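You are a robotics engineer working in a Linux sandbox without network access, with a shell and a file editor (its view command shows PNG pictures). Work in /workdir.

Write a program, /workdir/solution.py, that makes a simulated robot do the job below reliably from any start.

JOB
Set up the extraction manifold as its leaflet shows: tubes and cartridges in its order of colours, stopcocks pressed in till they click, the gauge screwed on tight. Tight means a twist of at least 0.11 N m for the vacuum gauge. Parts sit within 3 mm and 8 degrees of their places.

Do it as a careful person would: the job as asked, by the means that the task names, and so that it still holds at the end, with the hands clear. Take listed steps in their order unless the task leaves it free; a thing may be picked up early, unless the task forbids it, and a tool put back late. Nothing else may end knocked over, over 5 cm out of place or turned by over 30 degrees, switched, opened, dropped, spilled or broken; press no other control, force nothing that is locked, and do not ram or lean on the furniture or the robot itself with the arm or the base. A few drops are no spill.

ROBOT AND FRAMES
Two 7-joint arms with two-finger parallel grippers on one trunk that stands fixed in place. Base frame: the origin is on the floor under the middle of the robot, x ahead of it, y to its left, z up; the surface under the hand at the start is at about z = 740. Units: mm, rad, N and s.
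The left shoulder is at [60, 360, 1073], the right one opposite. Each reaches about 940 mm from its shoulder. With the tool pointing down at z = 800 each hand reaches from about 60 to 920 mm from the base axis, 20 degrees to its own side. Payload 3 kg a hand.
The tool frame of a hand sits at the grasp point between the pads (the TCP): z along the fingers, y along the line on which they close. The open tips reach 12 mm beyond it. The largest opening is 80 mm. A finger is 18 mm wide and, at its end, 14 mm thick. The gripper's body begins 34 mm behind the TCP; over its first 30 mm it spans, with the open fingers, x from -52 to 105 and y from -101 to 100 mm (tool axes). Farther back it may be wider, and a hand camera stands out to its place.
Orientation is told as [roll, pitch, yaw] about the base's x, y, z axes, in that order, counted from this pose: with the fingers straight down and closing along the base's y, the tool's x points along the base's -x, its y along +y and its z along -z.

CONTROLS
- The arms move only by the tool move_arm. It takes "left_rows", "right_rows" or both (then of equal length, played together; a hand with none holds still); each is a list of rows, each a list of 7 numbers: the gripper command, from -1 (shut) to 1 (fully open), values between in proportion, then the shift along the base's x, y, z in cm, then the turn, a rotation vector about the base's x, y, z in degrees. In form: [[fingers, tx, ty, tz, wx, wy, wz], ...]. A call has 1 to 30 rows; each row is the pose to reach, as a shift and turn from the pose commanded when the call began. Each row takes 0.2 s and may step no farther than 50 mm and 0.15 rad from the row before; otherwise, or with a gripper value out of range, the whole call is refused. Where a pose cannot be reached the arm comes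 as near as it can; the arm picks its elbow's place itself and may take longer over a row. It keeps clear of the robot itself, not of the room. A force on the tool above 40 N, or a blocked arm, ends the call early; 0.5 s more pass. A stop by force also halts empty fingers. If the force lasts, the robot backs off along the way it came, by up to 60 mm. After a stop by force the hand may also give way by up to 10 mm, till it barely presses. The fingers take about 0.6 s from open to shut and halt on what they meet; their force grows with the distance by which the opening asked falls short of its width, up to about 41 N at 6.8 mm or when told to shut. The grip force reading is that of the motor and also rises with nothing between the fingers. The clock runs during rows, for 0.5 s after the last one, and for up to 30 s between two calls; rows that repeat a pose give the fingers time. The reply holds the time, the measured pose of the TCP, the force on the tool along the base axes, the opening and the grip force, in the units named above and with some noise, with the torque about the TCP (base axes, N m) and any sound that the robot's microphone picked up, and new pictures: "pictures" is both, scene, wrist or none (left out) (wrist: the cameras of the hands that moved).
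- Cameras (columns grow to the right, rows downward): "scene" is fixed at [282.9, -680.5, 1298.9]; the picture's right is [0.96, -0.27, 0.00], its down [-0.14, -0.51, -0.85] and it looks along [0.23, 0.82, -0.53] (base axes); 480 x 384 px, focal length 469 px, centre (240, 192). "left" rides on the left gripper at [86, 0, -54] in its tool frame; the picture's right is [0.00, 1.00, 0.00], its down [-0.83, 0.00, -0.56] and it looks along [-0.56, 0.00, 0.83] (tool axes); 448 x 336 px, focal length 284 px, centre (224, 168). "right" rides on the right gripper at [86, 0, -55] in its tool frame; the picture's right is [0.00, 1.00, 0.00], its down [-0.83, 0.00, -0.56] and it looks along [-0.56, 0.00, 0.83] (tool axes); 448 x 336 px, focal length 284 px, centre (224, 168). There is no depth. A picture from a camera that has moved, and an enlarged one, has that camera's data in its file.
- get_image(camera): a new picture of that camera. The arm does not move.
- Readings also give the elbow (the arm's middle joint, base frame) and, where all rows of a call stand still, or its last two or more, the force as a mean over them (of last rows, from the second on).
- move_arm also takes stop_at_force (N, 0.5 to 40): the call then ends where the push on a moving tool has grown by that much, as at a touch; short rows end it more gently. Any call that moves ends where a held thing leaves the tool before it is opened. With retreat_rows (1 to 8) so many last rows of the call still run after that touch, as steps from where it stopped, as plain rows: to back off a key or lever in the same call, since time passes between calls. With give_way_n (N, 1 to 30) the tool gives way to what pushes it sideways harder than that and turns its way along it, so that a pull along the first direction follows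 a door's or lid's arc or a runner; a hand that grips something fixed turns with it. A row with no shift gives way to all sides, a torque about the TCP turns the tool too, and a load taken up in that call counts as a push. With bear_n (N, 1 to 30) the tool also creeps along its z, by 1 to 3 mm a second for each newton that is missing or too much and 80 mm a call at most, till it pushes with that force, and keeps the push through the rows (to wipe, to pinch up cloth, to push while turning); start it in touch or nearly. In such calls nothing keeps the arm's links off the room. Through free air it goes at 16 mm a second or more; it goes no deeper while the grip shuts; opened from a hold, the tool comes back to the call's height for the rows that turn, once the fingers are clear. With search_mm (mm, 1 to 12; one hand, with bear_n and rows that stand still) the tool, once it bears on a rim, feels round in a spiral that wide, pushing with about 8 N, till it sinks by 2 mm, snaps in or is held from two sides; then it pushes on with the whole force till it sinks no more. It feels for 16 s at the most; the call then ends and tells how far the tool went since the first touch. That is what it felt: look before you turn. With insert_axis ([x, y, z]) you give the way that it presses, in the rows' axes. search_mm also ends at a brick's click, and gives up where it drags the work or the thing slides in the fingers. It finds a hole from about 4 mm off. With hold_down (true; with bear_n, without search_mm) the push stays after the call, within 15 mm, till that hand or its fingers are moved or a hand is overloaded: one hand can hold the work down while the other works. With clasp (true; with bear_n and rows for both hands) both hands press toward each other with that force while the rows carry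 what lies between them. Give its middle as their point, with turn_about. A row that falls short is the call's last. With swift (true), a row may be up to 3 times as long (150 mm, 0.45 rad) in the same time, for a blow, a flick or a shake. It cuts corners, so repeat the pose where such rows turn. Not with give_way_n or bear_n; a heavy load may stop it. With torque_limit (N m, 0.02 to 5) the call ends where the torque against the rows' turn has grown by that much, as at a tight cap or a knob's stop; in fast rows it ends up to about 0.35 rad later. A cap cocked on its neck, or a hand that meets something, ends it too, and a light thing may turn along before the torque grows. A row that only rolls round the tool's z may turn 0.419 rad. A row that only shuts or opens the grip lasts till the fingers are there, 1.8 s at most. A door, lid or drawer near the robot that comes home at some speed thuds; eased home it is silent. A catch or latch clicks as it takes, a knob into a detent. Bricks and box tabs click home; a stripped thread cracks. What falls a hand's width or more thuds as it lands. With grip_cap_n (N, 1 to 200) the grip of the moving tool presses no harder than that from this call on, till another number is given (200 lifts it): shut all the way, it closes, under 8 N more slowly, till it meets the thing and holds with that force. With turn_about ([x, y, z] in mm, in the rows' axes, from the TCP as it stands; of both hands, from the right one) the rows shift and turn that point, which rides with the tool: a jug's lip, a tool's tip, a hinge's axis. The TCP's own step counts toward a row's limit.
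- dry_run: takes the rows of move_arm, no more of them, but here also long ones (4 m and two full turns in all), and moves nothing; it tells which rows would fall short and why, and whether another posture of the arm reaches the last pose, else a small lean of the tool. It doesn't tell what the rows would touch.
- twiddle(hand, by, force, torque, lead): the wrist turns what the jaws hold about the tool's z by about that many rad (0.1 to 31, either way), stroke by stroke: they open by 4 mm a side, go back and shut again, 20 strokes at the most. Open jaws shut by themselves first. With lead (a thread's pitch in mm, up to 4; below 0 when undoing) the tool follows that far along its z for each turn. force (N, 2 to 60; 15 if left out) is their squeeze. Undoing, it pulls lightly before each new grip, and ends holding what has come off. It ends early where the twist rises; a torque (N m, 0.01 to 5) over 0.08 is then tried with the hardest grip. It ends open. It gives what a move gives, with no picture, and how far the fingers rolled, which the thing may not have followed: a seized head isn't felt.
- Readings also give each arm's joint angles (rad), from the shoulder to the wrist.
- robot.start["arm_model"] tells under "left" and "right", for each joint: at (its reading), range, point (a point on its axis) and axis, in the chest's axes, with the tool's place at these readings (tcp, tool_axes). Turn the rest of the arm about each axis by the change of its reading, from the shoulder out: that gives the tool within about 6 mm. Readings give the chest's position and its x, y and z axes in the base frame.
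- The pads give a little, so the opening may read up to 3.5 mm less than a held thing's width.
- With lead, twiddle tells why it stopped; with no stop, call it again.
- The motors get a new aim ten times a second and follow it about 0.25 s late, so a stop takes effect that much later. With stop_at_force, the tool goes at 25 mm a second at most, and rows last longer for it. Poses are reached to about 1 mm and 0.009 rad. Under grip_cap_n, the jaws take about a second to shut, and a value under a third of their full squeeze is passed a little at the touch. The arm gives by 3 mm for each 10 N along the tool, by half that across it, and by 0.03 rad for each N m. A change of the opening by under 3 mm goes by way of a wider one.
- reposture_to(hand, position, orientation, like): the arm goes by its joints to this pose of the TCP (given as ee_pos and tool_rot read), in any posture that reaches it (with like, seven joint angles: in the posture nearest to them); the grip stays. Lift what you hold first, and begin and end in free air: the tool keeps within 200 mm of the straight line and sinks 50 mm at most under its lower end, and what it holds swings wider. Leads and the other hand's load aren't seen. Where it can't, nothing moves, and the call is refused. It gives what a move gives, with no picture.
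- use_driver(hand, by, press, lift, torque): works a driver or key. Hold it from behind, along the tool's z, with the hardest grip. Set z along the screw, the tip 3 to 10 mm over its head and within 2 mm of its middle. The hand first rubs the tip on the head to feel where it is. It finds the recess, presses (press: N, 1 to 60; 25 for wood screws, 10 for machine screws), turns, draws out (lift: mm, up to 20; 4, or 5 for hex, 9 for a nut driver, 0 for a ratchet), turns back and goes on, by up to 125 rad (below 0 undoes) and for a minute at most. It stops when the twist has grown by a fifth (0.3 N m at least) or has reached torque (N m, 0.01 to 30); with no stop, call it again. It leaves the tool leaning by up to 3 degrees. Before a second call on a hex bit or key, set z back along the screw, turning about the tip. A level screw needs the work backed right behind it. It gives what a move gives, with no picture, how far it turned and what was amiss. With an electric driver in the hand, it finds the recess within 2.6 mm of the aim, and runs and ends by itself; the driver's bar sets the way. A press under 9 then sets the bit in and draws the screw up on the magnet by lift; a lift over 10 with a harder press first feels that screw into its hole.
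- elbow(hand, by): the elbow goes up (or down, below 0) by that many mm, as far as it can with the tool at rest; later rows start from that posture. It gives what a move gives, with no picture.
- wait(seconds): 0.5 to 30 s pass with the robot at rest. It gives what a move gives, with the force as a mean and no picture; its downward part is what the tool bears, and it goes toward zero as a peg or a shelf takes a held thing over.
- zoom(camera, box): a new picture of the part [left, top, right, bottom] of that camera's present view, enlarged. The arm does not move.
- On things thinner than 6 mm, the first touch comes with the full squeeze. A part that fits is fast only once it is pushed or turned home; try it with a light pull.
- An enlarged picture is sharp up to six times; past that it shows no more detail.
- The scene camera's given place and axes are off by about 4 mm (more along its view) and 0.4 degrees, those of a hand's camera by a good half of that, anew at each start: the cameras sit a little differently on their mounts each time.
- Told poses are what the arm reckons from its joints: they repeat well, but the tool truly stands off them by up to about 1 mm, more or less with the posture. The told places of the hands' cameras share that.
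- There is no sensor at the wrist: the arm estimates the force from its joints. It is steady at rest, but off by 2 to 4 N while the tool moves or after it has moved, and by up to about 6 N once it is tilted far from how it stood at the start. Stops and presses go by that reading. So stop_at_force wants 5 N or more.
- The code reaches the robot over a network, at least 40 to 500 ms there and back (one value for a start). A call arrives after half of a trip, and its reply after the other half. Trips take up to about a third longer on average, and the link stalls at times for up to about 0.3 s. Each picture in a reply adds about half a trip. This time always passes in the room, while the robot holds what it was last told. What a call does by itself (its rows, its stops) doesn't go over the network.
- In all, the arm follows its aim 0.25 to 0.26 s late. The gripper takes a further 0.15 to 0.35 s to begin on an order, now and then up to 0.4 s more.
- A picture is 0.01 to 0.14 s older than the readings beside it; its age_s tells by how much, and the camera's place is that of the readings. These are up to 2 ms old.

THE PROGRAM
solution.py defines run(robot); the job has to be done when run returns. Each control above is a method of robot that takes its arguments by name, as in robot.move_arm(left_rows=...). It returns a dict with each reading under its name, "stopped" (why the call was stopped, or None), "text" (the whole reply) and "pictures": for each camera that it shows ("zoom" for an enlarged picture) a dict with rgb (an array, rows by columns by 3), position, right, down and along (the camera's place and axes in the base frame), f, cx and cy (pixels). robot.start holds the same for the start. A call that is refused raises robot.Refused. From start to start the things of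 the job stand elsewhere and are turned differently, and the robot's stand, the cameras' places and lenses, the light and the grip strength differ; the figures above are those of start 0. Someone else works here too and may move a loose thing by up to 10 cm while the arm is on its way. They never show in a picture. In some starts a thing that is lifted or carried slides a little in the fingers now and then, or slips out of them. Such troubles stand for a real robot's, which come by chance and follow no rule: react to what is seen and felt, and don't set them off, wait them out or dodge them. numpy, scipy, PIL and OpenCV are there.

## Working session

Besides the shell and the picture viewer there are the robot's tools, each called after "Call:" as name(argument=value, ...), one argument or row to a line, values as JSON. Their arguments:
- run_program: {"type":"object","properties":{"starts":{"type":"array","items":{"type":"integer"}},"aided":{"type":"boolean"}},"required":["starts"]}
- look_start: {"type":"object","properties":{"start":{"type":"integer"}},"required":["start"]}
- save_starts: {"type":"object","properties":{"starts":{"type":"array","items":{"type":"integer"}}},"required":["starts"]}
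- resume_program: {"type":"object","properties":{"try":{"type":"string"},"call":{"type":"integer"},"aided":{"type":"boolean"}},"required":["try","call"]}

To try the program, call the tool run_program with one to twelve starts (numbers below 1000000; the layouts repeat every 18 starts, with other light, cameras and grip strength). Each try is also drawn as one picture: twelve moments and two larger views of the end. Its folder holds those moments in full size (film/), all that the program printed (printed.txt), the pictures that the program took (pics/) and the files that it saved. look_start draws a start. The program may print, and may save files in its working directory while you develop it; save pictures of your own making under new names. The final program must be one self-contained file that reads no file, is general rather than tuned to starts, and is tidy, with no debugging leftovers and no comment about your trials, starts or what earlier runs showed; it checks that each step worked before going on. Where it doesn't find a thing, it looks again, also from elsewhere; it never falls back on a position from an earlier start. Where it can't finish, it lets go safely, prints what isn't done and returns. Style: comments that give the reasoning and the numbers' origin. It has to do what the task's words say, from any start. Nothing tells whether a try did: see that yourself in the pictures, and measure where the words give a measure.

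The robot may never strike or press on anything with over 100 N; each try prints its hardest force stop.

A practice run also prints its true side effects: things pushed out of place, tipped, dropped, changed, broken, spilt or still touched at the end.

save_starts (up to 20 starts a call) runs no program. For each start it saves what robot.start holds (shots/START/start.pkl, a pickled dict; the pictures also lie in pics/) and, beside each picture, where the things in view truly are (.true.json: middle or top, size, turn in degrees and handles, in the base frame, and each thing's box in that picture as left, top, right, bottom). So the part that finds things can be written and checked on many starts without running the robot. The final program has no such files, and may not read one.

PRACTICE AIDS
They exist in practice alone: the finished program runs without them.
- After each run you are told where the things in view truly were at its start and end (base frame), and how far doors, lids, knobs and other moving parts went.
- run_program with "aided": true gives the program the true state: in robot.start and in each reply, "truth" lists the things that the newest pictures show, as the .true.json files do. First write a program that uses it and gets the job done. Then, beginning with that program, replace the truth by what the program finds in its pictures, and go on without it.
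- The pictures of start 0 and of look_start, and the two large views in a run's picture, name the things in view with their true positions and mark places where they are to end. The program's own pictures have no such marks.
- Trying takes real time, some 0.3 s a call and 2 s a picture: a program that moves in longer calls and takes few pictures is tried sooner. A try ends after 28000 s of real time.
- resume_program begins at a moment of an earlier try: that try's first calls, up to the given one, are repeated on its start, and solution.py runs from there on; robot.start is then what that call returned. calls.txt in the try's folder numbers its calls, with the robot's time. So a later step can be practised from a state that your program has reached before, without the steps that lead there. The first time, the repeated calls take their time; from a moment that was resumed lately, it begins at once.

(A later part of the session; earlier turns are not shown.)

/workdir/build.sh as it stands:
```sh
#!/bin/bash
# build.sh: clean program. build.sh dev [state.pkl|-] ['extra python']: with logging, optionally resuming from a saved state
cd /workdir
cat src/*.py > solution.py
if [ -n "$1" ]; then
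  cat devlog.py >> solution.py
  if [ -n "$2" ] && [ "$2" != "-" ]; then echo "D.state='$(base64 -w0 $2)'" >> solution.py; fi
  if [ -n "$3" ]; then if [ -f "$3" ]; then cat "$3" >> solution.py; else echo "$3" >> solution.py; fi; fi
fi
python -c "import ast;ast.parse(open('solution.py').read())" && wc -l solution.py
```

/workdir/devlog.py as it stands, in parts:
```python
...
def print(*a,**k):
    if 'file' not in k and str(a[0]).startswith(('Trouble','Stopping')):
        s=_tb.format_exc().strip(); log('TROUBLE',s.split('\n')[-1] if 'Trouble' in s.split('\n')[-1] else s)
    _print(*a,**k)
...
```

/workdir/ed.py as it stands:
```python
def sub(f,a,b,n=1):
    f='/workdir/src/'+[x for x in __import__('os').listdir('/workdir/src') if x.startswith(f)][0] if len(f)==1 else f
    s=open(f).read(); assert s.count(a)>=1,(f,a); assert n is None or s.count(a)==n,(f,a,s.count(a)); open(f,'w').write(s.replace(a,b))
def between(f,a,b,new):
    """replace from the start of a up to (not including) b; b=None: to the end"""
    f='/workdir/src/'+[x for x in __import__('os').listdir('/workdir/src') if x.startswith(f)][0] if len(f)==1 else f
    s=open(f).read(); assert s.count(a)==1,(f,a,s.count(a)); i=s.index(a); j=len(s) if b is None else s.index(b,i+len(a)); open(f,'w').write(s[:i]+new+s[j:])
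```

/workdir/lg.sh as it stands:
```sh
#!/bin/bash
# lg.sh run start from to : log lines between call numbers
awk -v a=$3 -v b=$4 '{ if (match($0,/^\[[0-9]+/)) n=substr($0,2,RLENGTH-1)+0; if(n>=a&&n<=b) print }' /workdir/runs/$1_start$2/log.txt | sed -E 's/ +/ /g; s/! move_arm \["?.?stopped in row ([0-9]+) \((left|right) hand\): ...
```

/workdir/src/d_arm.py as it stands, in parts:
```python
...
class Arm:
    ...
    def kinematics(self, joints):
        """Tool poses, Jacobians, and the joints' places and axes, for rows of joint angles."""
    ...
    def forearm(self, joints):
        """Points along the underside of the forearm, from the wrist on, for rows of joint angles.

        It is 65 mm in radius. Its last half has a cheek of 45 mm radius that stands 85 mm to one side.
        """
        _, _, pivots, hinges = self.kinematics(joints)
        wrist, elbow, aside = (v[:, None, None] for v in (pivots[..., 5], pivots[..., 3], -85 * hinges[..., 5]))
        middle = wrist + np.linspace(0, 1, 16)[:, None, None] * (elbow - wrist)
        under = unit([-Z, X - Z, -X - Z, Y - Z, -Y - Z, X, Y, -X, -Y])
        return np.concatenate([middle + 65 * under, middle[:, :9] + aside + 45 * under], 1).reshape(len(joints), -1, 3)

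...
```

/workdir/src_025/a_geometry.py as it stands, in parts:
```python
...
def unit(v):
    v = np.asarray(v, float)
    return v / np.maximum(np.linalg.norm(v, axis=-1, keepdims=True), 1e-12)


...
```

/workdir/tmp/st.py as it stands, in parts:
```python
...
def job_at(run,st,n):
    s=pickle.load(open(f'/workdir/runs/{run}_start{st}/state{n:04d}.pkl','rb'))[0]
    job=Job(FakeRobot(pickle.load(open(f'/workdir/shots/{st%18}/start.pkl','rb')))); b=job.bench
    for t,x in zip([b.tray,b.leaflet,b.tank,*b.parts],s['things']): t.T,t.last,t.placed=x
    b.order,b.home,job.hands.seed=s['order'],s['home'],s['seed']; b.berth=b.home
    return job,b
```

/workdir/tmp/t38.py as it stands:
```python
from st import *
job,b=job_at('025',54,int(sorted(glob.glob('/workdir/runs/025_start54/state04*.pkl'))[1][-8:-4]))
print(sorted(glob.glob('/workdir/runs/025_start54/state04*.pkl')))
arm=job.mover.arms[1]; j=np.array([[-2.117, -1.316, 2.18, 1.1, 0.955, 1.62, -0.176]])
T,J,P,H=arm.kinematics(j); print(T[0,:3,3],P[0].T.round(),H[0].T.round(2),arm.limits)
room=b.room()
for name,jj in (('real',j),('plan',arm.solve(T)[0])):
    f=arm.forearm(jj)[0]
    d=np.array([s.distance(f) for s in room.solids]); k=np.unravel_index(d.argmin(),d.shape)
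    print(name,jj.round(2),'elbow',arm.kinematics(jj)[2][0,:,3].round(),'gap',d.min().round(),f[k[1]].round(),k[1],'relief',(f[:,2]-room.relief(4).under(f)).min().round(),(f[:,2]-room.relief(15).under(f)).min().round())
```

```bash
cd /workdir && cat src/b_fitting.py; cat tmp/st.py tmp/t37.py ed.py
```

```text
# --------------------------------------------------------------------------------------------------
# Pictures, and fitting a shape's outline to them
# --------------------------------------------------------------------------------------------------

# What changes across an edge, as weights on (brightness, red against green, yellow against blue)
# for the inner side against the outer one. ANY takes a change of whatever kind.
BRIGHT, DARK, ANY = (1, 0, 0), (-1, 0, 0), (0, 0, 0)


def sample(image, pixels):
    """The image at these (column, row) places; pixel centres lie at halves."""
    if not pixels.size:
        return np.zeros(pixels.shape[:-1] + image.shape[2:], image.dtype)
    where = np.ascontiguousarray(np.clip(pixels, -9, 1e4).reshape(-1, pixels.shape[-2], 2) - 0.5, np.float32)
    values = cv2.remap(image, where, None, cv2.INTER_LINEAR, borderMode=cv2.BORDER_REPLICATE)
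    return values.reshape(pixels.shape[:-1] + image.shape[2:])


def tones(rgb):
    """Brightness and two colour differences of white-balanced pixels (white is 1).

    The differences are divided by the brightness, so that shade does not change them; the 0.15
    keeps the grain of dark pixels from counting as colour.
    """
    r, g, b = np.moveaxis(rgb, -1, 0)
    light = (r + g + b) / 3
    return np.stack([light, (r - g) / (light + 0.15), ((r + g) / 2 - b) / (light + 0.15)], -1)


def contrast(fall, change):
    """How strongly these falls of the tones show the expected change."""
    fall = fall * np.float32((1.0, 0.8, 0.8))           # the colour differences are the grainier
    return np.where(change.any(-1), (fall * np.float32(change)).sum(-1), np.sqrt((fall * fall).sum(-1)))


class View:
    """A picture with its camera's pose (axes: right, down, along), less what the fingers cover."""

    def __init__(self, picture, camera, white, covers=()):
        self.rgb, self.camera, self.eye = picture['rgb'], camera, camera[:3, 3]
        self.f, self.centre = picture['f'], np.array([picture['cx'], picture['cy']])
        self.tones = tones(cv2.GaussianBlur(self.rgb.astype(np.float32), (0, 0), 0.8) / np.float32(white))
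        self.clear = np.zeros(self.rgb.shape[:2], np.uint8)
        self.clear[4:-4, 4:-4] = 1
        for solid in covers:
            corners = np.clip(self.pixels(solid.skin(1000)), -2e4, 2e4).astype(np.int32)
            cv2.fillConvexPoly(self.clear, cv2.convexHull(corners), 0)

    def depth(self, points):
        return (points - self.eye) @ self.camera[:3, 2]

    def pixels(self, points):
        q = (np.asarray(points, float) - self.eye) @ self.camera[:3, :3]
        return self.centre + self.f * q[..., :2] / np.maximum(q[..., 2:], 1e-3)

    def point(self, pixels, height):
        """Where the pixels' lines of sight come down to that height."""
        sight = (np.asarray(pixels) - self.centre) / self.f @ self.camera[:3, :2].T + self.camera[:3, 2]
        return self.eye + sight * (height - self.eye[2]) / np.minimum(sight[..., 2:], -1e-3)

    def shows(self, points, screens=()):
        """Which points are in the picture, and hidden neither by the fingers nor by the screens."""
        points = np.asarray(points, float)
        seen = sample(self.clear, self.pixels(points)) > 0
        for solid in screens:
            if seen.any():
                seen[seen] = ~solid.hides(self.eye, points[seen])
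        return seen

    def at(self, points):
        return sample(self.tones, self.pixels(points))

    def across(self, points, tangents, inward):
        """The directions in the picture along edges, and across them from the inside out."""
        start = self.pixels(points)
        along = unit(self.pixels(points + 0.1 * tangents) - start)
        normal = along[:, ::-1] * (1, -1)
        side = (normal * (self.pixels(points + 0.1 * inward) - start)).sum(1, keepdims=True)
        return along, np.where(side > 0, -normal, normal)


class Shape:
    """A thing's solids, and those of its edges that show well in a picture."""

    def __init__(self):
        self.solids, self.marks, self.boxes, self.barrels = [], [], [], []

    def line(self, start, end, inward, change, face=(0, 0, 0), step=2.0):
        """A straight edge; if it lies on a face, that face's normal tells from where it is seen."""
        start, end = np.asarray(start, float), np.asarray(end, float)
        n = max(3, int(np.linalg.norm(end - start) / step))
        for t in (np.arange(n) + 0.5) / n:
            self.marks.append([start + t * (end - start), unit(end - start), inward, change, face])

    def polygon(self, corners, change, face=Z, step=2.0):
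        """The sides of a convex patch on a face."""
        corners = np.asarray(corners, float)
        for start, end in zip(corners, np.roll(corners, -1, 0)):
            inward = unit(np.cross(face, end - start))
            self.line(start, end, inward * np.sign(inward @ (corners.mean(0) - start)), change, face, step)

    def circle(self, centre, radius, change, count=24):
        """A circle on a face that looks along z."""
        for t in np.arange(count) * 2 * np.pi / count:
            out = np.array([np.cos(t), np.sin(t), 0])
            self.marks.append([centre + radius * out, np.cross(Z, out), -out, change, Z])

    def band(self, z, radius, inward, change, count=32):
        """The border of a band of colour round a barrel; `inward` is +1 if the band lies above it."""
        for t in np.arange(count) * 2 * np.pi / count:
            out = np.array([np.cos(t), np.sin(t), 0])
            self.marks.append([z * Z + radius * out, np.cross(Z, out), inward * Z, change, out])

    def block(self, solid, change, bevel=0.0, step=2.0):
        self.solids.append(solid)
        self.boxes.append((solid, change, bevel, step))

    def barrel(self, low, high, radius, change, ends=(True, True), step=1.5):
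        """A cylinder along z; `ends` tells whether its low and its high rim belong to its outline."""
        self.solids.append(rod(low * Z, high * Z, radius))
        self.barrels.append((low, high, radius, change, ends, step))

    def outline(self, eye):
        """Points, tangents, inward directions and changes of the edges that are seen from the eye."""
        parts = []

        def add(points, tangents, inward, change):
            parts.append(np.stack(np.broadcast_arrays(points, tangents, inward, np.array(change, float)), 1))

        if self.marks:
            marks = np.array(self.marks, float)
            facing = (unit(eye - marks[:, 0]) * marks[:, 4]).sum(1)
            parts.append(marks[(facing > 0.25) | ~marks[:, 4].any(1), :4])
        for solid, change, bevel, step in self.boxes:
            R, half, e = solid.T[:3, :3], solid.half, carry(inverse(solid.T), eye)
            for k, s, t in itertools.product(range(3), (-1, 1), (-1, 1)):
                i, j = (k + 1) % 3, (k + 2) % 3
                if (s * e[i] > half[i]) != (t * e[j] > half[j]):        # one face shows, one does not
                    along, corner = np.eye(3)[k], np.zeros(3)
                    corner[i], corner[j] = s * (half[i] - bevel), t * (half[j] - bevel)
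                    out = unit(np.cross(along, e - corner))
                    out *= np.sign(out @ corner)
                    reach = half[k] - bevel - 0.5
                    ticks = np.linspace(-reach, reach, max(3, int(2 * reach / step)))[:, None]
                    add(carry(solid.T, corner + bevel * out + ticks * along), R @ along, -R @ out, change)
        for low, high, radius, change, ends, step in self.barrels:
            off = np.hypot(eye[0], eye[1])
            if off > 1.2 * radius:
                ticks = np.linspace(low + 0.7, high - 0.7, max(3, int((high - low) / step)))[:, None]
                for side in (-1, 1):
                    t = np.arctan2(eye[1], eye[0]) + side * np.arccos(radius / off)
                    out = np.array([np.cos(t), np.sin(t), 0])
                    add(radius * out + ticks * Z, Z, -out, change)
            t = np.linspace(0, 2 * np.pi, max(12, int(2 * np.pi * radius / step * 1.3)), endpoint=False)
            out = np.column_stack([np.cos(t), np.sin(t), 0 * t])
            for z, sign, used in ((low, -1, ends[0]), (high, 1, ends[1])):
                rim = radius * out + z * Z
                sight = unit(eye - rim)
                wall = (sight * out).sum(1)
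                keep = ((wall > 0) != (sign * sight[:, 2] > 0)) & (np.abs(wall) > 0.12) & used
                add(rim[keep], np.cross(Z, out[keep]), -out[keep] - sign * Z, change)
        edges = np.concatenate(parts)
        for solid in self.solids:
            edges = edges[~solid.grown(-0.35).hides(eye, edges[:, 0])]      # shrunk, to spare its own outline
        return edges


class Trace:
    """The steps in a picture that lie across a shape's edges, within `reach` mm of each edge point."""

    def __init__(self, shape, T, view, reach, screens=()):
        edges = shape.outline(carry(inverse(T), view.eye))
        edges = edges[view.shows(carry(T, edges[:, 0]), screens)]
        self.view, self.local = view, edges[:, 0]
        if not len(edges):
            return
        points, R = carry(T, self.local), T[:3, :3]
        self.start, self.scale = view.pixels(points), view.depth(points) / view.f       # mm a pixel
        along, self.normal = view.across(points, edges[:, 1] @ R.T, edges[:, 2] @ R.T)
        half = int(np.clip(reach / np.median(self.scale), 3, 70)) + 2
        steps = np.arange(-half, half + 1.0)
        ray = self.start[:, None] + steps[:, None] * self.normal[:, None]
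        profile = sum(sample(view.tones, ray + k * along[:, None]) for k in (-2, -1, 0, 1, 2)) / 5
        strength = contrast(profile[:, :-2] - profile[:, 2:], edges[:, None, 3])
        before, here, after = strength[:, :-2], strength[:, 1:-1], strength[:, 2:]
        bend = np.minimum(before - 2 * here + after, -1e-6)
        self.offset = (steps[2:-2] + np.clip((before - after) / (2 * bend), -0.5, 0.5)) * self.scale[:, None]
        # A step of a twentieth of white counts half: grain stays well below it.
        self.weight = np.where((here >= before) & (here > after) & (here > 0),
                               here ** 2 / (here ** 2 + 0.05 ** 2), 0)

    def moved(self, points):
        """How far these places of the edge points lie from where they were traced, across the edge."""
        return ((self.view.pixels(points) - self.start) * self.normal).sum(-1) * self.scale

    def pull(self, moved, width):
        """For each point, how far off the likeliest step is, and how much it counts."""
        gap = self.offset - moved[:, None]
        width = np.maximum(width, 0.7 * self.scale)[:, None]
        w = self.weight * np.exp(-0.5 * (gap / width) ** 2)
        total = w.sum(1)
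        return (w * gap).sum(1) / (total + 1e-9), total / (total + 0.3), w.max(1)


def nudged(T, step, pivot):
    """The pose shifted by step[:3] and turned about the pivot by the rotation vector step[3:] (deg)."""
    R = Rotation.from_rotvec(np.radians(step[3:])).as_matrix()
    return pose(pivot + R @ (T[:3, 3] - pivot) + step[:3], R @ T[:3, :3])


def fit(shape, guess, views, reach, spread, basis=np.eye(3), screens=(), pivot=(0, 0, 0), rounds=3):
    """The pose near the guess at which the shape's edges lie on steps in the pictures.

    `spread` tells how far the guess may be off along and about the columns of `basis`, turning about
    the shape's point `pivot`. Each edge point is drawn to the steps near it, and "near" shrinks from
    `reach` to a fifth of a mm. Returns the pose and the share of edge points that found a step.
    """
    frame_ = np.kron(np.eye(2), basis) * np.asarray(spread, float)
    pivot = carry(guess, pivot)
    T, state, share = guess, np.zeros(6), 0.0
    for round_ in range(rounds):
        near = max(reach / 2.5 ** round_, 0.6)
        traces = [t for t in (Trace(shape, T, v, near, screens) for v in views) if len(t.local)]
        if sum(len(t.local) for t in traces) < 8:
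            return T, 0.0
        for width in np.geomspace(near / 2, max(near / 8, 0.2), 7):
            probes = [nudged(guess, frame_ @ (state + 1e-3 * e), pivot) for e in np.eye(6)]
            normal, drive, found = np.eye(6), -state, []
            for trace in traces:
                moved = trace.moved(carry(T, trace.local))
                slope = np.array([trace.moved(carry(P, trace.local)) - moved for P in probes]).T / 1e-3
                gap, weight, best = trace.pull(moved, width)
                # Neighbouring points share their errors, so each counts as if it were 0.5 mm off.
                weight = weight / (0.5 ** 2 + trace.scale ** 2)
                normal, drive = normal + (slope.T * weight) @ slope, drive + slope.T @ (weight * gap)
                found.append(best)
            state = state + np.linalg.solve(normal, drive)
            T = nudged(guess, frame_ @ state, pivot)
        share = float(np.concatenate(found).mean())
    return T, share


def search(shape, guesses, views, span, step):
    """Each guess, shifted to its best place on a level grid, as (score, pose) and the best first.

    The score, up to 1, tells how many of the shape's edge points have the right change of tone
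    between one step inside and one step outside of them.
    """
    ticks = [np.arange(-(s // step), s // step + 1) * step for s in np.broadcast_to(span, 2)]
    shifts = np.stack(np.meshgrid(*ticks, [0]), -1).reshape(-1, 3)

    def scores(T, places, most):
        total, seen = np.zeros(len(places)), np.full(len(places), 1e-9)
        for view in views:
            edges = shape.outline(carry(inverse(T), view.eye))
            if not len(edges):
                continue
            edges = edges[np.linspace(0, len(edges) - 1, most).astype(int)]
            points = carry(T, edges[:, 0])
            normal = view.across(points, edges[:, 1] @ T[:3, :3].T, edges[:, 2] @ T[:3, :3].T)[1]
            normal *= np.maximum(0.8 * step * view.f / view.depth(points), 1.2)[:, None]
            pixels = view.pixels(places[:, None] + points)
            fall = contrast(sample(view.tones, pixels - normal) - sample(view.tones, pixels + normal), edges[:, 3])
            clear = sample(view.clear, pixels)
            total += (clear * fall / (np.abs(fall) + 0.1)).mean(1)
            seen += clear.mean(1)
        return total / np.maximum(seen, 0.8)

    found = []
    for T in guesses:
        # A first pass with few edge points leaves only the promising places for the full count.
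        places = shifts[np.argsort(-scores(T, shifts, 40))[:150]] if len(shifts) > 300 else shifts
        score = scores(T, places, 160)
        found.append((score.max(), shifted(T, places[score.argmax()])))
    return sorted(found, key=lambda hit: -hit[0])
import sys; sys.path.insert(0,'/workdir')
from dv import *
def job_at(run,st,n):
    s=pickle.load(open(f'/workdir/runs/{run}_start{st}/state{n:04d}.pkl','rb'))[0]
    job=Job(FakeRobot(pickle.load(open(f'/workdir/shots/{st%18}/start.pkl','rb')))); b=job.bench
    for t,x in zip([b.tray,b.leaflet,b.tank,*b.parts],s['things']): t.T,t.last,t.placed=x
    b.order,b.home,job.hands.seed=s['order'],s['home'],s['seed']; b.berth=b.home
    return job,b
from a2 import *
from st import *
_C={'stopcock':(5,0,8),'cartridge':(0,0,28),'tube':(0,0,50)}
n=0;bad=[]
for runs in ('023',):
  for lg in sorted(glob.glob(f'/workdir/runs/{runs}_start*/log.txt')):
    st=int(lg.split('start')[1].split('/')[0]); s0=sorted(glob.glob(lg.replace('log.txt','state*.pkl')))
    job,b=job_at(runs,st,int(s0[0][-8:-4]))
    for l in open(lg):
        m=re.match(r'\[(\d+) \d+s\]\s+locate (.*?) \[.*\] True .*tilt (\d+) ERR \[(.*?)\] ttilt (\d+)',l)
        if not m: continue
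        f=lg.replace('log.txt',f'v{int(m[1]):04d}_locate.pkl'); err=np.array(m[4].split(),float)
        th,T0,T,V,A,S=load(f); true=carry(T,_C[th.kind])-err
        if true[2]>800 or np.abs(err).max()>40: continue
        b.room=lambda but=(),S=S: Room(S,[]); job.eyes.vacant=lambda *a:True
        ok=job.eyes.locate(th,V[0],T0[:3,3]); e=carry(th.T,_C[th.kind])-true; n+=1
        if not ok or np.abs(e).max()>2.5 or np.abs(err).max()>2.5: print(f[14:],th.name,ok,'old',err,'new',e.round(1),flush=True)
print(n)
def sub(f,a,b,n=1):
    f='/workdir/src/'+[x for x in __import__('os').listdir('/workdir/src') if x.startswith(f)][0] if len(f)==1 else f
    s=open(f).read(); assert s.count(a)>=1,(f,a); assert n is None or s.count(a)==n,(f,a,s.count(a)); open(f,'w').write(s.replace(a,b))
def between(f,a,b,new):
    """replace from the start of a up to (not including) b; b=None: to the end"""
    f='/workdir/src/'+[x for x in __import__('os').listdir('/workdir/src') if x.startswith(f)][0] if len(f)==1 else f
    s=open(f).read(); assert s.count(a)==1,(f,a,s.count(a)); i=s.index(a); j=len(s) if b is None else s.index(b,i+len(a)); open(f,'w').write(s[:i]+new+s[j:])
```

```bash
cd /workdir && python - <<'E'
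from ed import *
sub('d',"-85 * hinges[..., 5]","85 * hinges[..., 5]")
E
./build.sh >/dev/null; cat dv.py | head -30; cd tmp && python t38.py; python - <<'E'
from st import *
job,b=job_at('025',54,int(sorted(glob.glob('/workdir/runs/025_start54/state04*.pkl'))[1][-8:-4]))
for a in job.mover.arms: print(a.name,a.model_joints,a.hinges.round(2).tolist())
E
grep -n -B6 -A3 leant /workdir/runs/025_start54/log.txt | cut -c1-200
```

```text
from dev import *
def load(f):
    kind,colour,T0,T,views,arms,solids=pickle.load(open(f,'rb'))
    shape={'stopcock':STOPCOCK,'lid':LID,'tank':TANK,'carrier':CARRIER,'gauge':GAUGE}.get(kind) or (CARTRIDGES if kind=='cartridge' else TUBES)[colour]
    V=[];A=[]
    for d in views:
        k=int(np.argmin([np.linalg.norm((a[1]@MOUNT)[:3,3]-d['camera'][:3,3]) for a in arms]))
        v=View(d,d['camera'],arms[k][0]); v.clear=d['clear']; V.append(v); A.append(arms[k])
    th=Thing(kind,shape,colour); th.T=T0
    return th,T0,T,V,A,[Solid(*s) for s in solids]
def save(name,ims,cols=2):
    h=max(i.shape[0] for i in ims); w=max(i.shape[1] for i in ims); rows=(len(ims)+cols-1)//cols
    S=np.zeros((rows*h,cols*w,3),np.uint8)
    for k,i in enumerate(ims): S[k//cols*h:k//cols*h+i.shape[0],k%cols*w:k%cols*w+i.shape[1]]=i
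    cv2.imwrite('/workdir/tmp/'+name+'.png',S[...,::-1])
['/workdir/runs/025_start54/state0417.pkl', '/workdir/runs/025_start54/state0437.pkl']
[637.69 -27.65 776.28] [[  60. -360. 1073.]
 [  60. -360. 1073.]
 [ 219.  -99. 1153.]
 [ 283. -124. 1107.]
 [ 644.  -11. 1000.]
 [ 644.  -11. 1000.]
 [ 679.  -15.  867.]] [[ 0.    0.    1.  ]
 [ 0.85 -0.52  0.  ]
 [ 0.5   0.83  0.25]
 [-0.38  0.47 -0.79]
 [ 0.92  0.11 -0.38]
 [-0.14  0.99 -0.07]
 [-0.41 -0.12 -0.9 ]] [[-2.86  2.86]
 [-1.73  1.73]
 [-2.86  2.86]
 [ 0.1   3.04]
 [-2.86  2.86]
 [-0.58  3.12]
 [-3.65  2.08]]
real [[-2.12 -1.32  2.18  1.1   0.96  1.62 -0.18]] elbow [ 283. -124. 1107.] gap 2.0 [559.  82. 984.] 174 relief -2.0 -20.0
plan [[0.48 1.05 0.03 1.16 0.07 1.38 0.17]] elbow [ 338. -213. 1160.] gap 33.0 [574.  45. 996.] 165 relief 77.0 55.0
left [ 0.04 -0.04  0.01  2.04  0.    1.14  0.05] [[0.0, 0.0, -1.0], [0.04, 1.0, 0.0], [0.04, -0.0, -1.0], [0.05, 1.0, 0.0], [-0.91, 0.04, 0.42], [0.05, 1.0, 0.0], [-0.0, -0.0, 1.0]]
right [ 0.18 -0.33  0.15  2.28  0.05  1.19  0.31] [[0.0, 0.0, 1.0], [-0.18, 0.98, 0.0], [-0.32, -0.06, 0.94], [-0.32, 0.95, -0.05], [0.88, 0.28, -0.37], [-0.3, 0.95, -0.0], [0.0, -0.0, -1.0]]
213-[438 1146s]   measure red cartridge [0.67] moved [ 0.  -1.5  0.3] [ 0. -0.  0.] at [551. 177. 944.] tilt 0 ERR [-0.  -0.1  0.2] ttilt 0
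214-[438 1146s] STEP plug_cartridge blue -69.0 state437 cpu 275 pics 97
215-[438 1146s] SHIFT blue cartridge
216-[438 1146s] PICK blue cartridge
217-[440 1165s]   locate blue cartridge [0.73, 0.74, 0.59, 0.48, 0.52, 0.29] True p [617. -49. 755.] at [626. -39. 755.] tilt 89 ERR [-0.2  0.5  0.4] ttilt 88
218-[440 1165s]   grasp blue cartridge right cost 5.7 toolz [-0.43 -0.14 -0.89] w 37 axis [ 0.9  -0.    0.43] at [-20.2   0.    0.8]
219:[443 1177s]      ! move_arm ['the right forearm leant on something, up to 41 N', 'hardest press of base, trunk or arm so far: 41 N', 'stops so far: 1', 'stopped in row 6 (right hand): the arm was 
220:[444 1179s]      ! move_arm ['the right forearm leant on something, up to 6 N', 'hardest press of base, trunk or arm so far: 41 N', 'stops so far: 1']
221-[447 1186s]   locate blue cartridge [0.78, 0.33] True p [618. -47. 756.] at [626. -40. 755.] tilt 88 ERR [-0.2  0.4 -0.1] ttilt 88
222-[447 1186s] TROUBLE <run_path>.Trouble: the fingers met something on their way down to the blue cartridge
223-[448 1189s] SHIFT blue cartridge
224-[448 1189s] PICK blue cartridge
225-[451 1208s]   locate blue cartridge [0.74, 0.29] True p [618. -47. 755.] at [625. -39. 756.] tilt 88 ERR [-0.5  1.1  0.6] ttilt 88
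226-[451 1208s]   grasp blue cartridge right cost 4.8 toolz [-0.38 -0.09 -0.92] w 37 axis [ 0.93 -0.    0.37] at [-19.9   0.    2. ]
227:[454 1221s]      ! move_arm ['the right forearm leant on something, up to 23 N', 'hardest press of base, trunk or arm so far: 41 N', 'stops so far: 1']
228:[455 1223s]      ! move_arm ['the right forearm leant on something, up to 24 N', 'hardest press of base, trunk or arm so far: 41 N', 'stops so far: 1']
229-[458 1230s]   locate blue cartridge [0.78, 0.34] True p [618. -47. 756.] at [626. -40. 755.] tilt 88 ERR [-0.4  0.   0.2] ttilt 88
230-[458 1230s] TROUBLE <run_path>.Trouble: the fingers met something on their way down to the blue cartridge
231-[459 1233s] SHIFT blue cartridge
232-[459 1233s] PICK blue cartridge
233-[459 1233s] TROUBLE <run_path>.Trouble: no hand has room to take the blue cartridge
234-[460 1241s] SHIFT blue cartridge
235-[460 1241s] PICK blue cartridge
236-[463 1259s]   locate blue cartridge [0.78, 0.31] True p [618. -48. 756.] at [626. -40. 755.] tilt 88 ERR [-0.2 -0.4  0.2] ttilt 88
237-[463 1259s]   grasp blue cartridge right cost 5.1 toolz [-0.4  -0.15 -0.9 ] w 36 axis [ 0.92 -0.    0.4 ] at [-19.7   0.    1.5]
238:[466 1273s]      ! move_arm ['the right forearm leant on something, up to 43 N', 'hardest press of base, trunk or arm so far: 42 N', 'stops so far: 2', 'stopped in row 6 (right hand): the arm was 
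239:[467 1274s]      ! move_arm ['the right forearm leant on something, up to 6 N', 'hardest press of base, trunk or arm so far: 42 N', 'stops so far: 2']
240-[470 1282s]   locate blue cartridge [0.76, 0.33] True p [618. -48. 756.] at [626. -40. 755.] tilt 88 ERR [-0.2  0.3  0.2] ttilt 88
241-[470 1282s] TROUBLE <run_path>.Trouble: the fingers met something on their way down to the blue cartridge
242-[471 1284s] SHIFT blue cartridge
```

```bash
cd /workdir && ls runs/025_start54/ | grep -v pkl | head; ls runs/025_start54/film; python - <<'E'
import cv2,glob,numpy as np
f=sorted(glob.glob('/workdir/runs/025_start54/film/*.png'))
ims=[cv2.imread(x) for x in f]; print([i.shape for i in ims][:3])
ims=[cv2.resize(i,(480,int(480*i.shape[0]/i.shape[1]))) for i in ims[:12]]
cv2.imwrite('/workdir/tmp/a1.png',np.vstack([np.hstack(ims[k:k+3]) for k in (0,3,6,9)]))
E
```

```text
calls.txt
film
film.png
log.txt
pics
printed.txt
solution.py
00_0s.png
01_64s.png
02_125s.png
03_185s.png
04_258s.png
05_407s.png
06_635s.png
07_890s.png
08_1102s.png
09_1302s.png
10_1608s.png
11_1805s.png
[(400, 640, 3), (400, 640, 3), (400, 640, 3)]
```

View /workdir/tmp/a1.png

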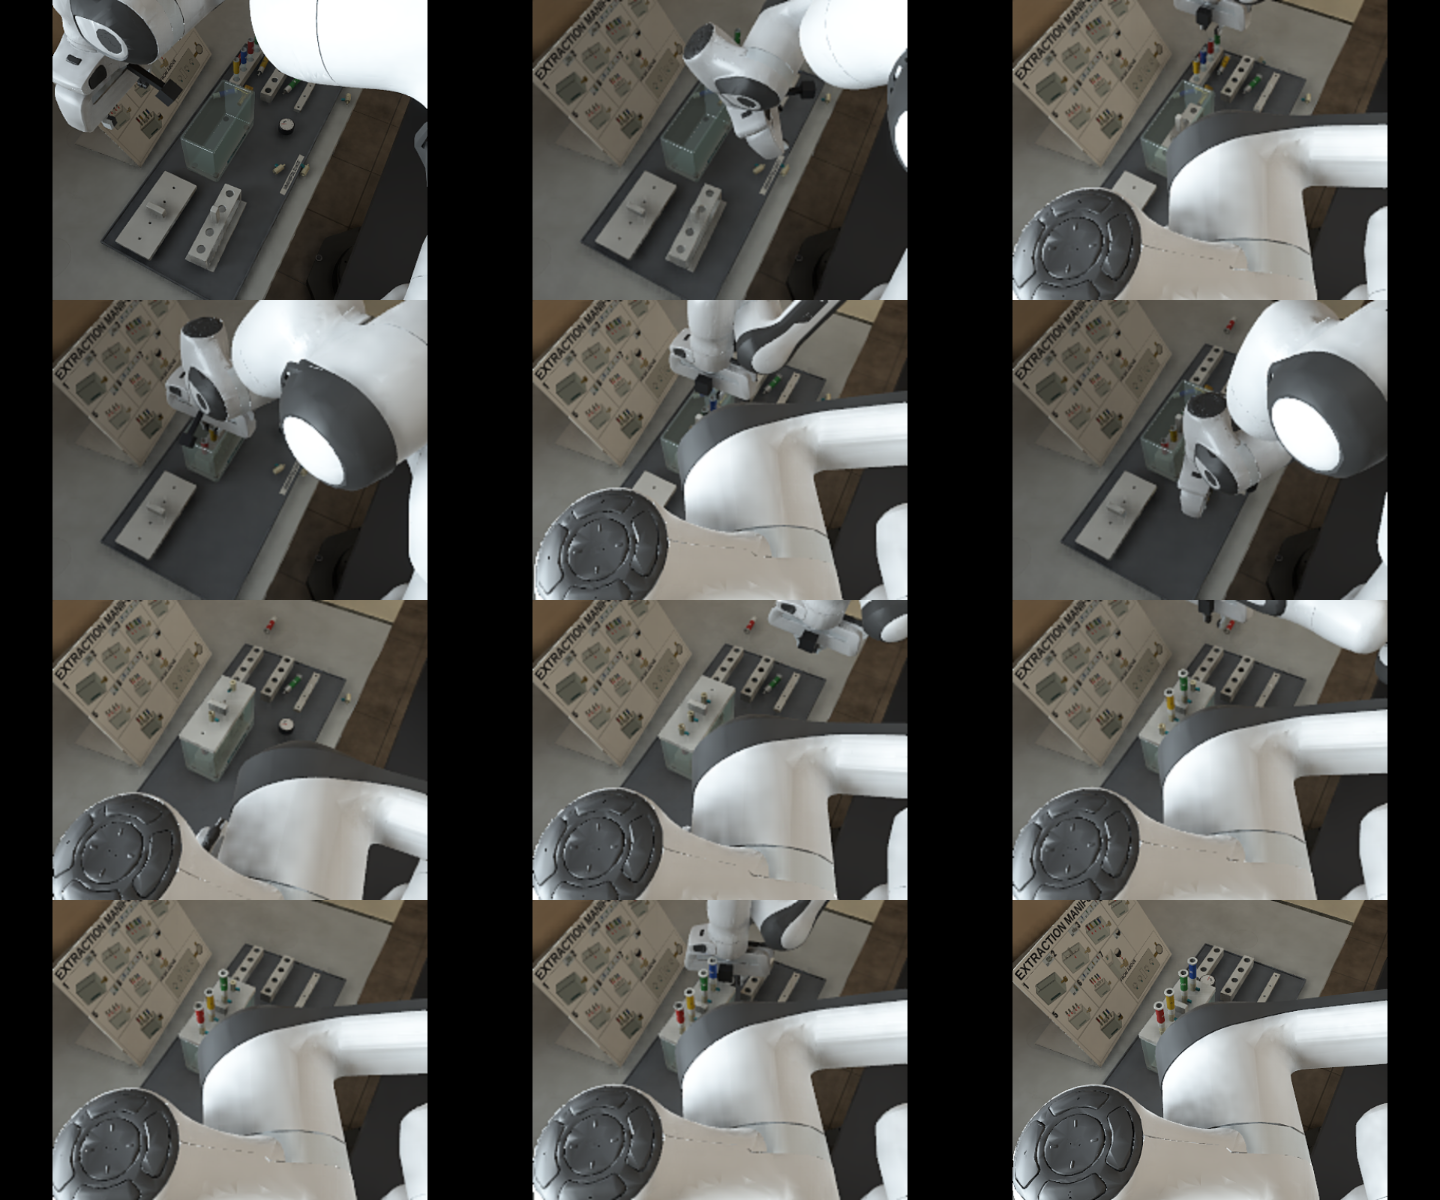

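```bash
cd /workdir && python - <<'E'
from ed import *
between('d','    def forearm(self','    def lift_elbow','''    def forearm(self, joints):
        """Points along the underside of the forearm, from the wrist on, for rows of joint angles.

        It is 65 mm in radius. Its last half has a cheek of 45 mm radius that stands 85 mm toward the other arm.
        """
        _, _, pivots, hinges = self.kinematics(joints)
        wrist, elbow, outward = (v[:, None, None] for v in (pivots[..., 5], pivots[..., 3], self.side * hinges[..., 5]))
        middle = wrist + np.linspace(0, 1, 16)[:, None, None] * (elbow - wrist)
        under = unit([-Z, X - Z, -X - Z, Y - Z, -Y - Z, X, Y, -X, -Y])
        cheek = middle[:, :9] - 85 * outward
        return np.concatenate([middle + 65 * under, cheek + 45 * under], 1).reshape(len(joints), -1, 3)

''')
E
grep -h "elbow" runs/025_start54/calls.txt | head -3; head -c 1500 runs/025_start54/calls.txt; grep -c . runs/025_start54/calls.txt
```

```text
1 2.3 s move_arm
2 2.6 s get_image
3 5.2 s move_arm
4 5.5 s get_image
5 32.5 s move_arm
6 36.1 s move_arm
7 36.4 s get_image
8 37.4 s zoom
9 41.4 s move_arm
10 41.6 s get_image
11 43.9 s move_arm
12 44.1 s get_image
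13 44.7 s zoom
14 46.0 s zoom
15 47.4 s zoom
16 48.5 s zoom
17 49.8 s zoom
18 51.3 s zoom
19 58.0 s move_arm
20 58.2 s get_image
21 58.9 s zoom
22 62.6 s move_arm
23 62.8 s get_image
24 63.5 s zoom
25 70.8 s move_arm
26 71.1 s zoom
27 78.7 s move_arm
28 82.9 s move_arm
29 83.1 s zoom
30 85.8 s move_arm
31 87.0 s move_arm
32 89.2 s move_arm
33 90.8 s move_arm
34 92.3 s move_arm
35 92.5 s zoom
36 95.6 s move_arm
37 95.8 s zoom
38 97.1 s move_arm
39 102.5 s move_arm
40 106.3 s move_arm
41 107.9 s move_arm
42 109.4 s move_arm
43 110.8 s move_arm
44 111.0 s zoom
45 117.6 s move_arm
46 122.6 s move_arm
47 122.8 s zoom
48 125.0 s move_arm
49 126.2 s move_arm
50 128.3 s move_arm
51 130.4 s move_arm
52 131.9 s move_arm
53 132.2 s zoom
54 136.0 s move_arm
55 136.2 s zoom
56 137.7 s move_arm
57 143.1 s move_arm
58 146.0 s move_arm
59 147.8 s move_arm
60 149.3 s move_arm
61 150.3 s move_arm
62 150.5 s zoom
63 157.1 s move_arm
64 162.1 s move_arm
65 162.4 s zoom
66 165.1 s move_arm
67 166.2 s move_arm
68 168.2 s move_arm
69 170.2 s move_arm
70 171.8 s move_arm
71 172.0 s zoom
72 174.9 s move_arm
73 175.1 s zoom
74 176.6 s move_arm
75 182.0 s move_arm
76 184.9 s move_arm
77 186.7 s move_arm
78 188.2 s move_arm
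79 189.2 s move_arm
80 189.4 s zoom
81 195.8 s move_arm
82 200.5 s m613
```

```bash
cd /workdir; ./lg.sh 025 58 200 330 170 | head -70
```

```text
[201 531s] lower stopcock off [0.3 -0.3 -0.1] right p[653.6 76.6 915.8] z[-0.16 0.87 -0.46] F[2.2, -2.9, 3.8] gap 12.4 gf 33.8
[204 536s] PICK stopcock
[207 547s] measure stopcock [0.53] moved [-0.4 0.8 -0.1] [-0. -0. 0.] at [655. 92. 900.] tilt 0 ERR [-0.3 0.1 0.3] ttilt 0
[207 547s] grasp stopcock left cost 2.6 toolz [-0.07 0.12 -0.99] w 24 axis [0.14 -0. -0.99] at [-3.5 0. 24.8]
[213 559s] holds left p[650.5 90. 962.9] z[-0.09 0.1 -0.99] F[-0.5, 0.2, 0.5] gap 13.2 gf 34.3
[214 559s] grip stopcock [0.54, 0.54] slid [-0.5 -0.1 -0.] [0. -2. -0.] at [655. 93. 946.] tilt 2 ERR [-0.4 -0.3 -0.] ttilt 0 
[217 568s] grip stopcock [0.55, 0.55] slid [-0.2 0. 0.1] [0. -0. -1.] at [645. 187. 921.] tilt 0 ERR [0.1 -0.2 -0.1] ttilt 1 
[219 574s] ! move_arm ['heard: snap']
[219 574s] lower stopcock off [0.3 0.2 2.8] left p[651.2 186.7 916.2] z[-0.01 -0.17 -0.99] F[-2.1, 0.4, 6.8] gap 13.2 gf 33.7
[223 579s] measure stopcock [0.59] moved [0.1 -0.9 0.] [-0. -0. -3.] at [646. 186. 899.] tilt 0 ERR [0. -0.9 0.3] ttilt 0
[223 579s] STEP press_stopcock -29.0 state222 cpu 126 pics 58
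[223 579s] SHIFT stopcock
[223 579s] PICK stopcock
[226 600s] locate stopcock [0.43, 0.43, 0.43, 0.43, 0.43, 0.3, 0.29, 0.31, 0.27, 0.29] True p [429. -174. 747.] at [430. -180. 746.] tilt 90 ERR [-0.4 -0.4 -0.4] ttilt 90
[226 600s] grasp stopcock right cost 4.3 toolz [-0.3 -0.08 -0.95] w 42 axis [-0.95 -0. -0.31] at [9. 0. 12.3]
[231 612s] holds right p[429.3 -175.9 801.4] z[-0.3 -0.09 -0.95] F[1.1, -0.7, -0.4] gap 30.8 gf 33.9
[233 619s] lower stopcock off [-0.3 1.2 0.2] right p[531.2 -324.2 757.5] z[-0.3 0.08 -0.95] F[0.2, -2.5, 0.9] gap 30.8 gf 34.3
[238 627s] locate stopcock [0.48, 0.19] True p [531. -322. 748.] at [529. -328. 746.] tilt 90 ERR [-0.2 0.2 0.4] ttilt 90
[238 627s] PICK stopcock
[240 634s] locate stopcock [0.43, 0.21] True p [531. -322. 748.] at [529. -328. 746.] tilt 89 ERR [0.1 0.1 -0.4] ttilt 90
[240 634s] grasp stopcock right cost 2.2 toolz [-0.56 -0.25 -0.79] w 24 axis [-0.78 0. -0.63] at [10.3 0. 20.6]
[245 646s] holds right p[538.5 -318.3 800.9] z[-0.56 -0.25 -0.79] F[2.1, -2.6, 0.7] gap 12.8 gf 34.3
[246 646s] grip stopcock [0.59, 0.59] slid [0.2 -0.2 0.] [2. 1. 1.] at [529. -328. 790.] tilt 89 ERR [-0.8 -1.2 -0.9] ttilt 89 
[248 652s] grip stopcock [0.27, 0.26] slid [-0.6 0. 0.4] [-1. -0. -1.] at [655. 92. 920.] tilt 0 ERR [-0.9 1.3 -0.5] ttilt 0 
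[250 657s] lower stopcock off [-0.5 0.6 -0.4] right p[653.5 79.6 915.6] z[-0.25 0.74 -0.63] F[1.4, 0.6, 2.8] gap 12.8 gf 34.5
[253 662s] PICK stopcock
[257 676s] measure stopcock [0.55] moved [0.3 -0.6 -0.] [-0. -0. 2.] at [655. 91. 900.] tilt 0 ERR [0.4 -0.2 0.3] ttilt 0
[257 676s] grasp stopcock left cost 3.7 toolz [-0.07 0.12 -0.99] w 24 axis [0.14 -0. -0.99] at [-3.5 0. 24.8]
[263 688s] holds left p[650.7 88.8 962.4] z[-0.09 0.1 -0.99] F[0.5, -0.4, 1.2] gap 13.2 gf 33.9
[264 688s] grip stopcock [0.54, 0.55] slid [-0. 0. 0.1] [-0. -1. -0.] at [655. 92. 946.] tilt 1 ERR [-0. -0.3 -1.3] ttilt 1 
[265 694s] ! move_arm ['stopped in row 21 (left hand): the held thing left the tool']
[265 694s] TROUBLE the stopcock slipped out of the fingers
[269 702s] measure stopcock [0.02] moved [0. 0. 0.] [0. 0. 0.] at [655. 91. 900.] tilt 0 ERR [16.5 -25.2 -1.6] ttilt 38
[271 707s] measure stopcock [0.01] moved [0. 0. 0.] [0. 0. 0.] at [655. 91. 900.] tilt 0 ERR [16.5 -25.2 -1.6] ttilt 38
[274 713s] locate stopcock [0.09, 0.09] False p [638. 112. 899.] None
[281 730s] locate stopcock [0.11, 0.11] False p [633. 113. 899.] None
[282 730s] locate stopcock [0.0, 0.0, 0.0, 0.0, 0.0, 0.0, 0.0, 0.0, 0.0, 0.0] False p [609. 97. 899.] None
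[289 755s] locate stopcock [0.08, 0.08] False p [639. 114. 899.] None
[292 763s] locate stopcock [0.1, 0.08] False p [633. 119. 899.] None
[300 787s] locate stopcock [0.07, 0.06] False p [393. -263. 752.] None
[303 796s] locate stopcock [0.09, 0.1] False p [377. -25. 752.] None
[304 796s] locate stopcock [0.18, 0.16] False p [638. 118. 899.] None
[304 796s] SHIFT stopcock
[304 796s] PICK stopcock
[308 827s] locate stopcock [0.6, 0.31] True p [584. -125. 753.] at [582. -119. 752.] tilt 91 ERR [0.1 0.4 -0.3] ttilt 90
[308 827s] grasp stopcock left cost 5.1 toolz [0. 0.01 -1.] w 41 axis [-1. 0. -0.] at [18.3 -0. 6.7]
[313 840s] holds left p[582.2 -123.3 805.3] z[0. 0.01 -1.] F[0.1, 0.0, 0.3] gap 29.4 gf 34.4
[316 855s] lower stopcock off [0.2 -0.3 0.3] left p[551.5 315.2 761.6] z[-0. -0.01 -1.] F[0.2, -0.3, 0.3] gap 27.2 gf 34.1
[321 864s] locate stopcock [0.0, 0.0] False p [549. 317. 755.] at [551. 311. 753.] tilt 90 ERR [-23.5 -33.3 -121.9] ttilt 100
[321 864s] TROUBLE the stopcock did not stay where it was laid
[325 871s] locate stopcock [0.12, 0.1, 0.11, 0.22, 0.17, 0.12] False p [721. 233. 752.] None
[326 871s] locate stopcock [0.07, 0.09, 0.07, 0.1, 0.06, 0.07, 0.12, 0.09, 0.09, 0.13] False p [621. 228. 899.] None
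[327 871s] locate stopcock [0.1, 0.09] False p [639. 113. 899.] None
```

```bash
cd /workdir && grep -H "slipped out\|left the tool" runs/0[12]*/log.txt | cut -c1-170 | head -40; ls runs | cut -d_ -f1 | uniq -c | tail -12
```

```text
runs/020_start12/log.txt:[341 702s]      ! move_arm ['stopped in row 16 (right hand): the held thing left the tool; the commanded pose is now the measured one']
runs/020_start12/log.txt:[341 702s] TROUBLE <run_path>.Trouble: the yellow cartridge slipped out of the fingers
runs/020_start12/log.txt:[507 1032s]      ! move_arm ['stopped in row 13 (right hand): the held thing left the tool; the commanded pose is now the measured one']
runs/020_start12/log.txt:[507 1032s] TROUBLE <run_path>.Trouble: the red cartridge slipped out of the fingers
runs/020_start12/log.txt:[590 1179s]      ! move_arm ['stopped in row 4 (right hand): the held thing left the tool; the commanded pose is now the measured one']
runs/020_start12/log.txt:[590 1179s] TROUBLE <run_path>.Trouble: the gauge slipped out of the fingers
runs/021_start21/log.txt:[117 250s] TROUBLE <run_path>.Trouble: the lid slipped out of the fingers
runs/021_start21/log.txt:[118 251s]      ! move_arm ['stopped in row 1 (left hand): the held thing left the tool; the commanded pose is now the measured one']
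runs/021_start22/log.txt:[247 610s]      ! move_arm ['stopped in row 1 (right hand): the held thing left the tool; the commanded pose is now the measured one']
runs/021_start22/log.txt:[247 610s] TROUBLE <run_path>.Trouble: the stopcock slipped out of the fingers
runs/021_start34/log.txt:[519 1278s]      ! move_arm ['stopped in row 23 (right hand): the held thing left the tool; the commanded pose is now the measured one']
runs/021_start34/log.txt:[519 1278s] TROUBLE <run_path>.Trouble: the red cartridge slipped out of the fingers
runs/021_start5/log.txt:[155 350s]      ! move_arm ['stopped in row 3 (right hand): the held thing left the tool; the commanded pose is now the measured one']
runs/023_start23/log.txt:[597 1329s]      ! move_arm ['stopped in row 17 (right hand): the held thing left the tool; the commanded pose is now the measured one']
runs/023_start23/log.txt:[597 1329s] TROUBLE <run_path>.Trouble: the stopcock slipped out of the fingers
runs/023_start40/log.txt:[123 265s]      ! move_arm ['stopped in row 1 (left hand): the held thing left the tool; the commanded pose is now the measured one']
runs/023_start40/log.txt:[123 265s] TROUBLE <run_path>.Trouble: the stopcock slipped out of the fingers
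runs/025_start58/log.txt:[265 694s]      ! move_arm ['stopped in row 21 (left hand): the held thing left the tool; the commanded pose is now the measured one']
runs/025_start58/log.txt:[265 694s] TROUBLE <run_path>.Trouble: the stopcock slipped out of the fingers
runs/025_start64/log.txt:[273 616s] TROUBLE <run_path>.Trouble: the stopcock slipped out of the fingers
      1 015
      1 016
      1 017
      1 018
      1 019
      4 020
      8 021
      1 022
      8 023
      1 024
     12 025
      1 026
```

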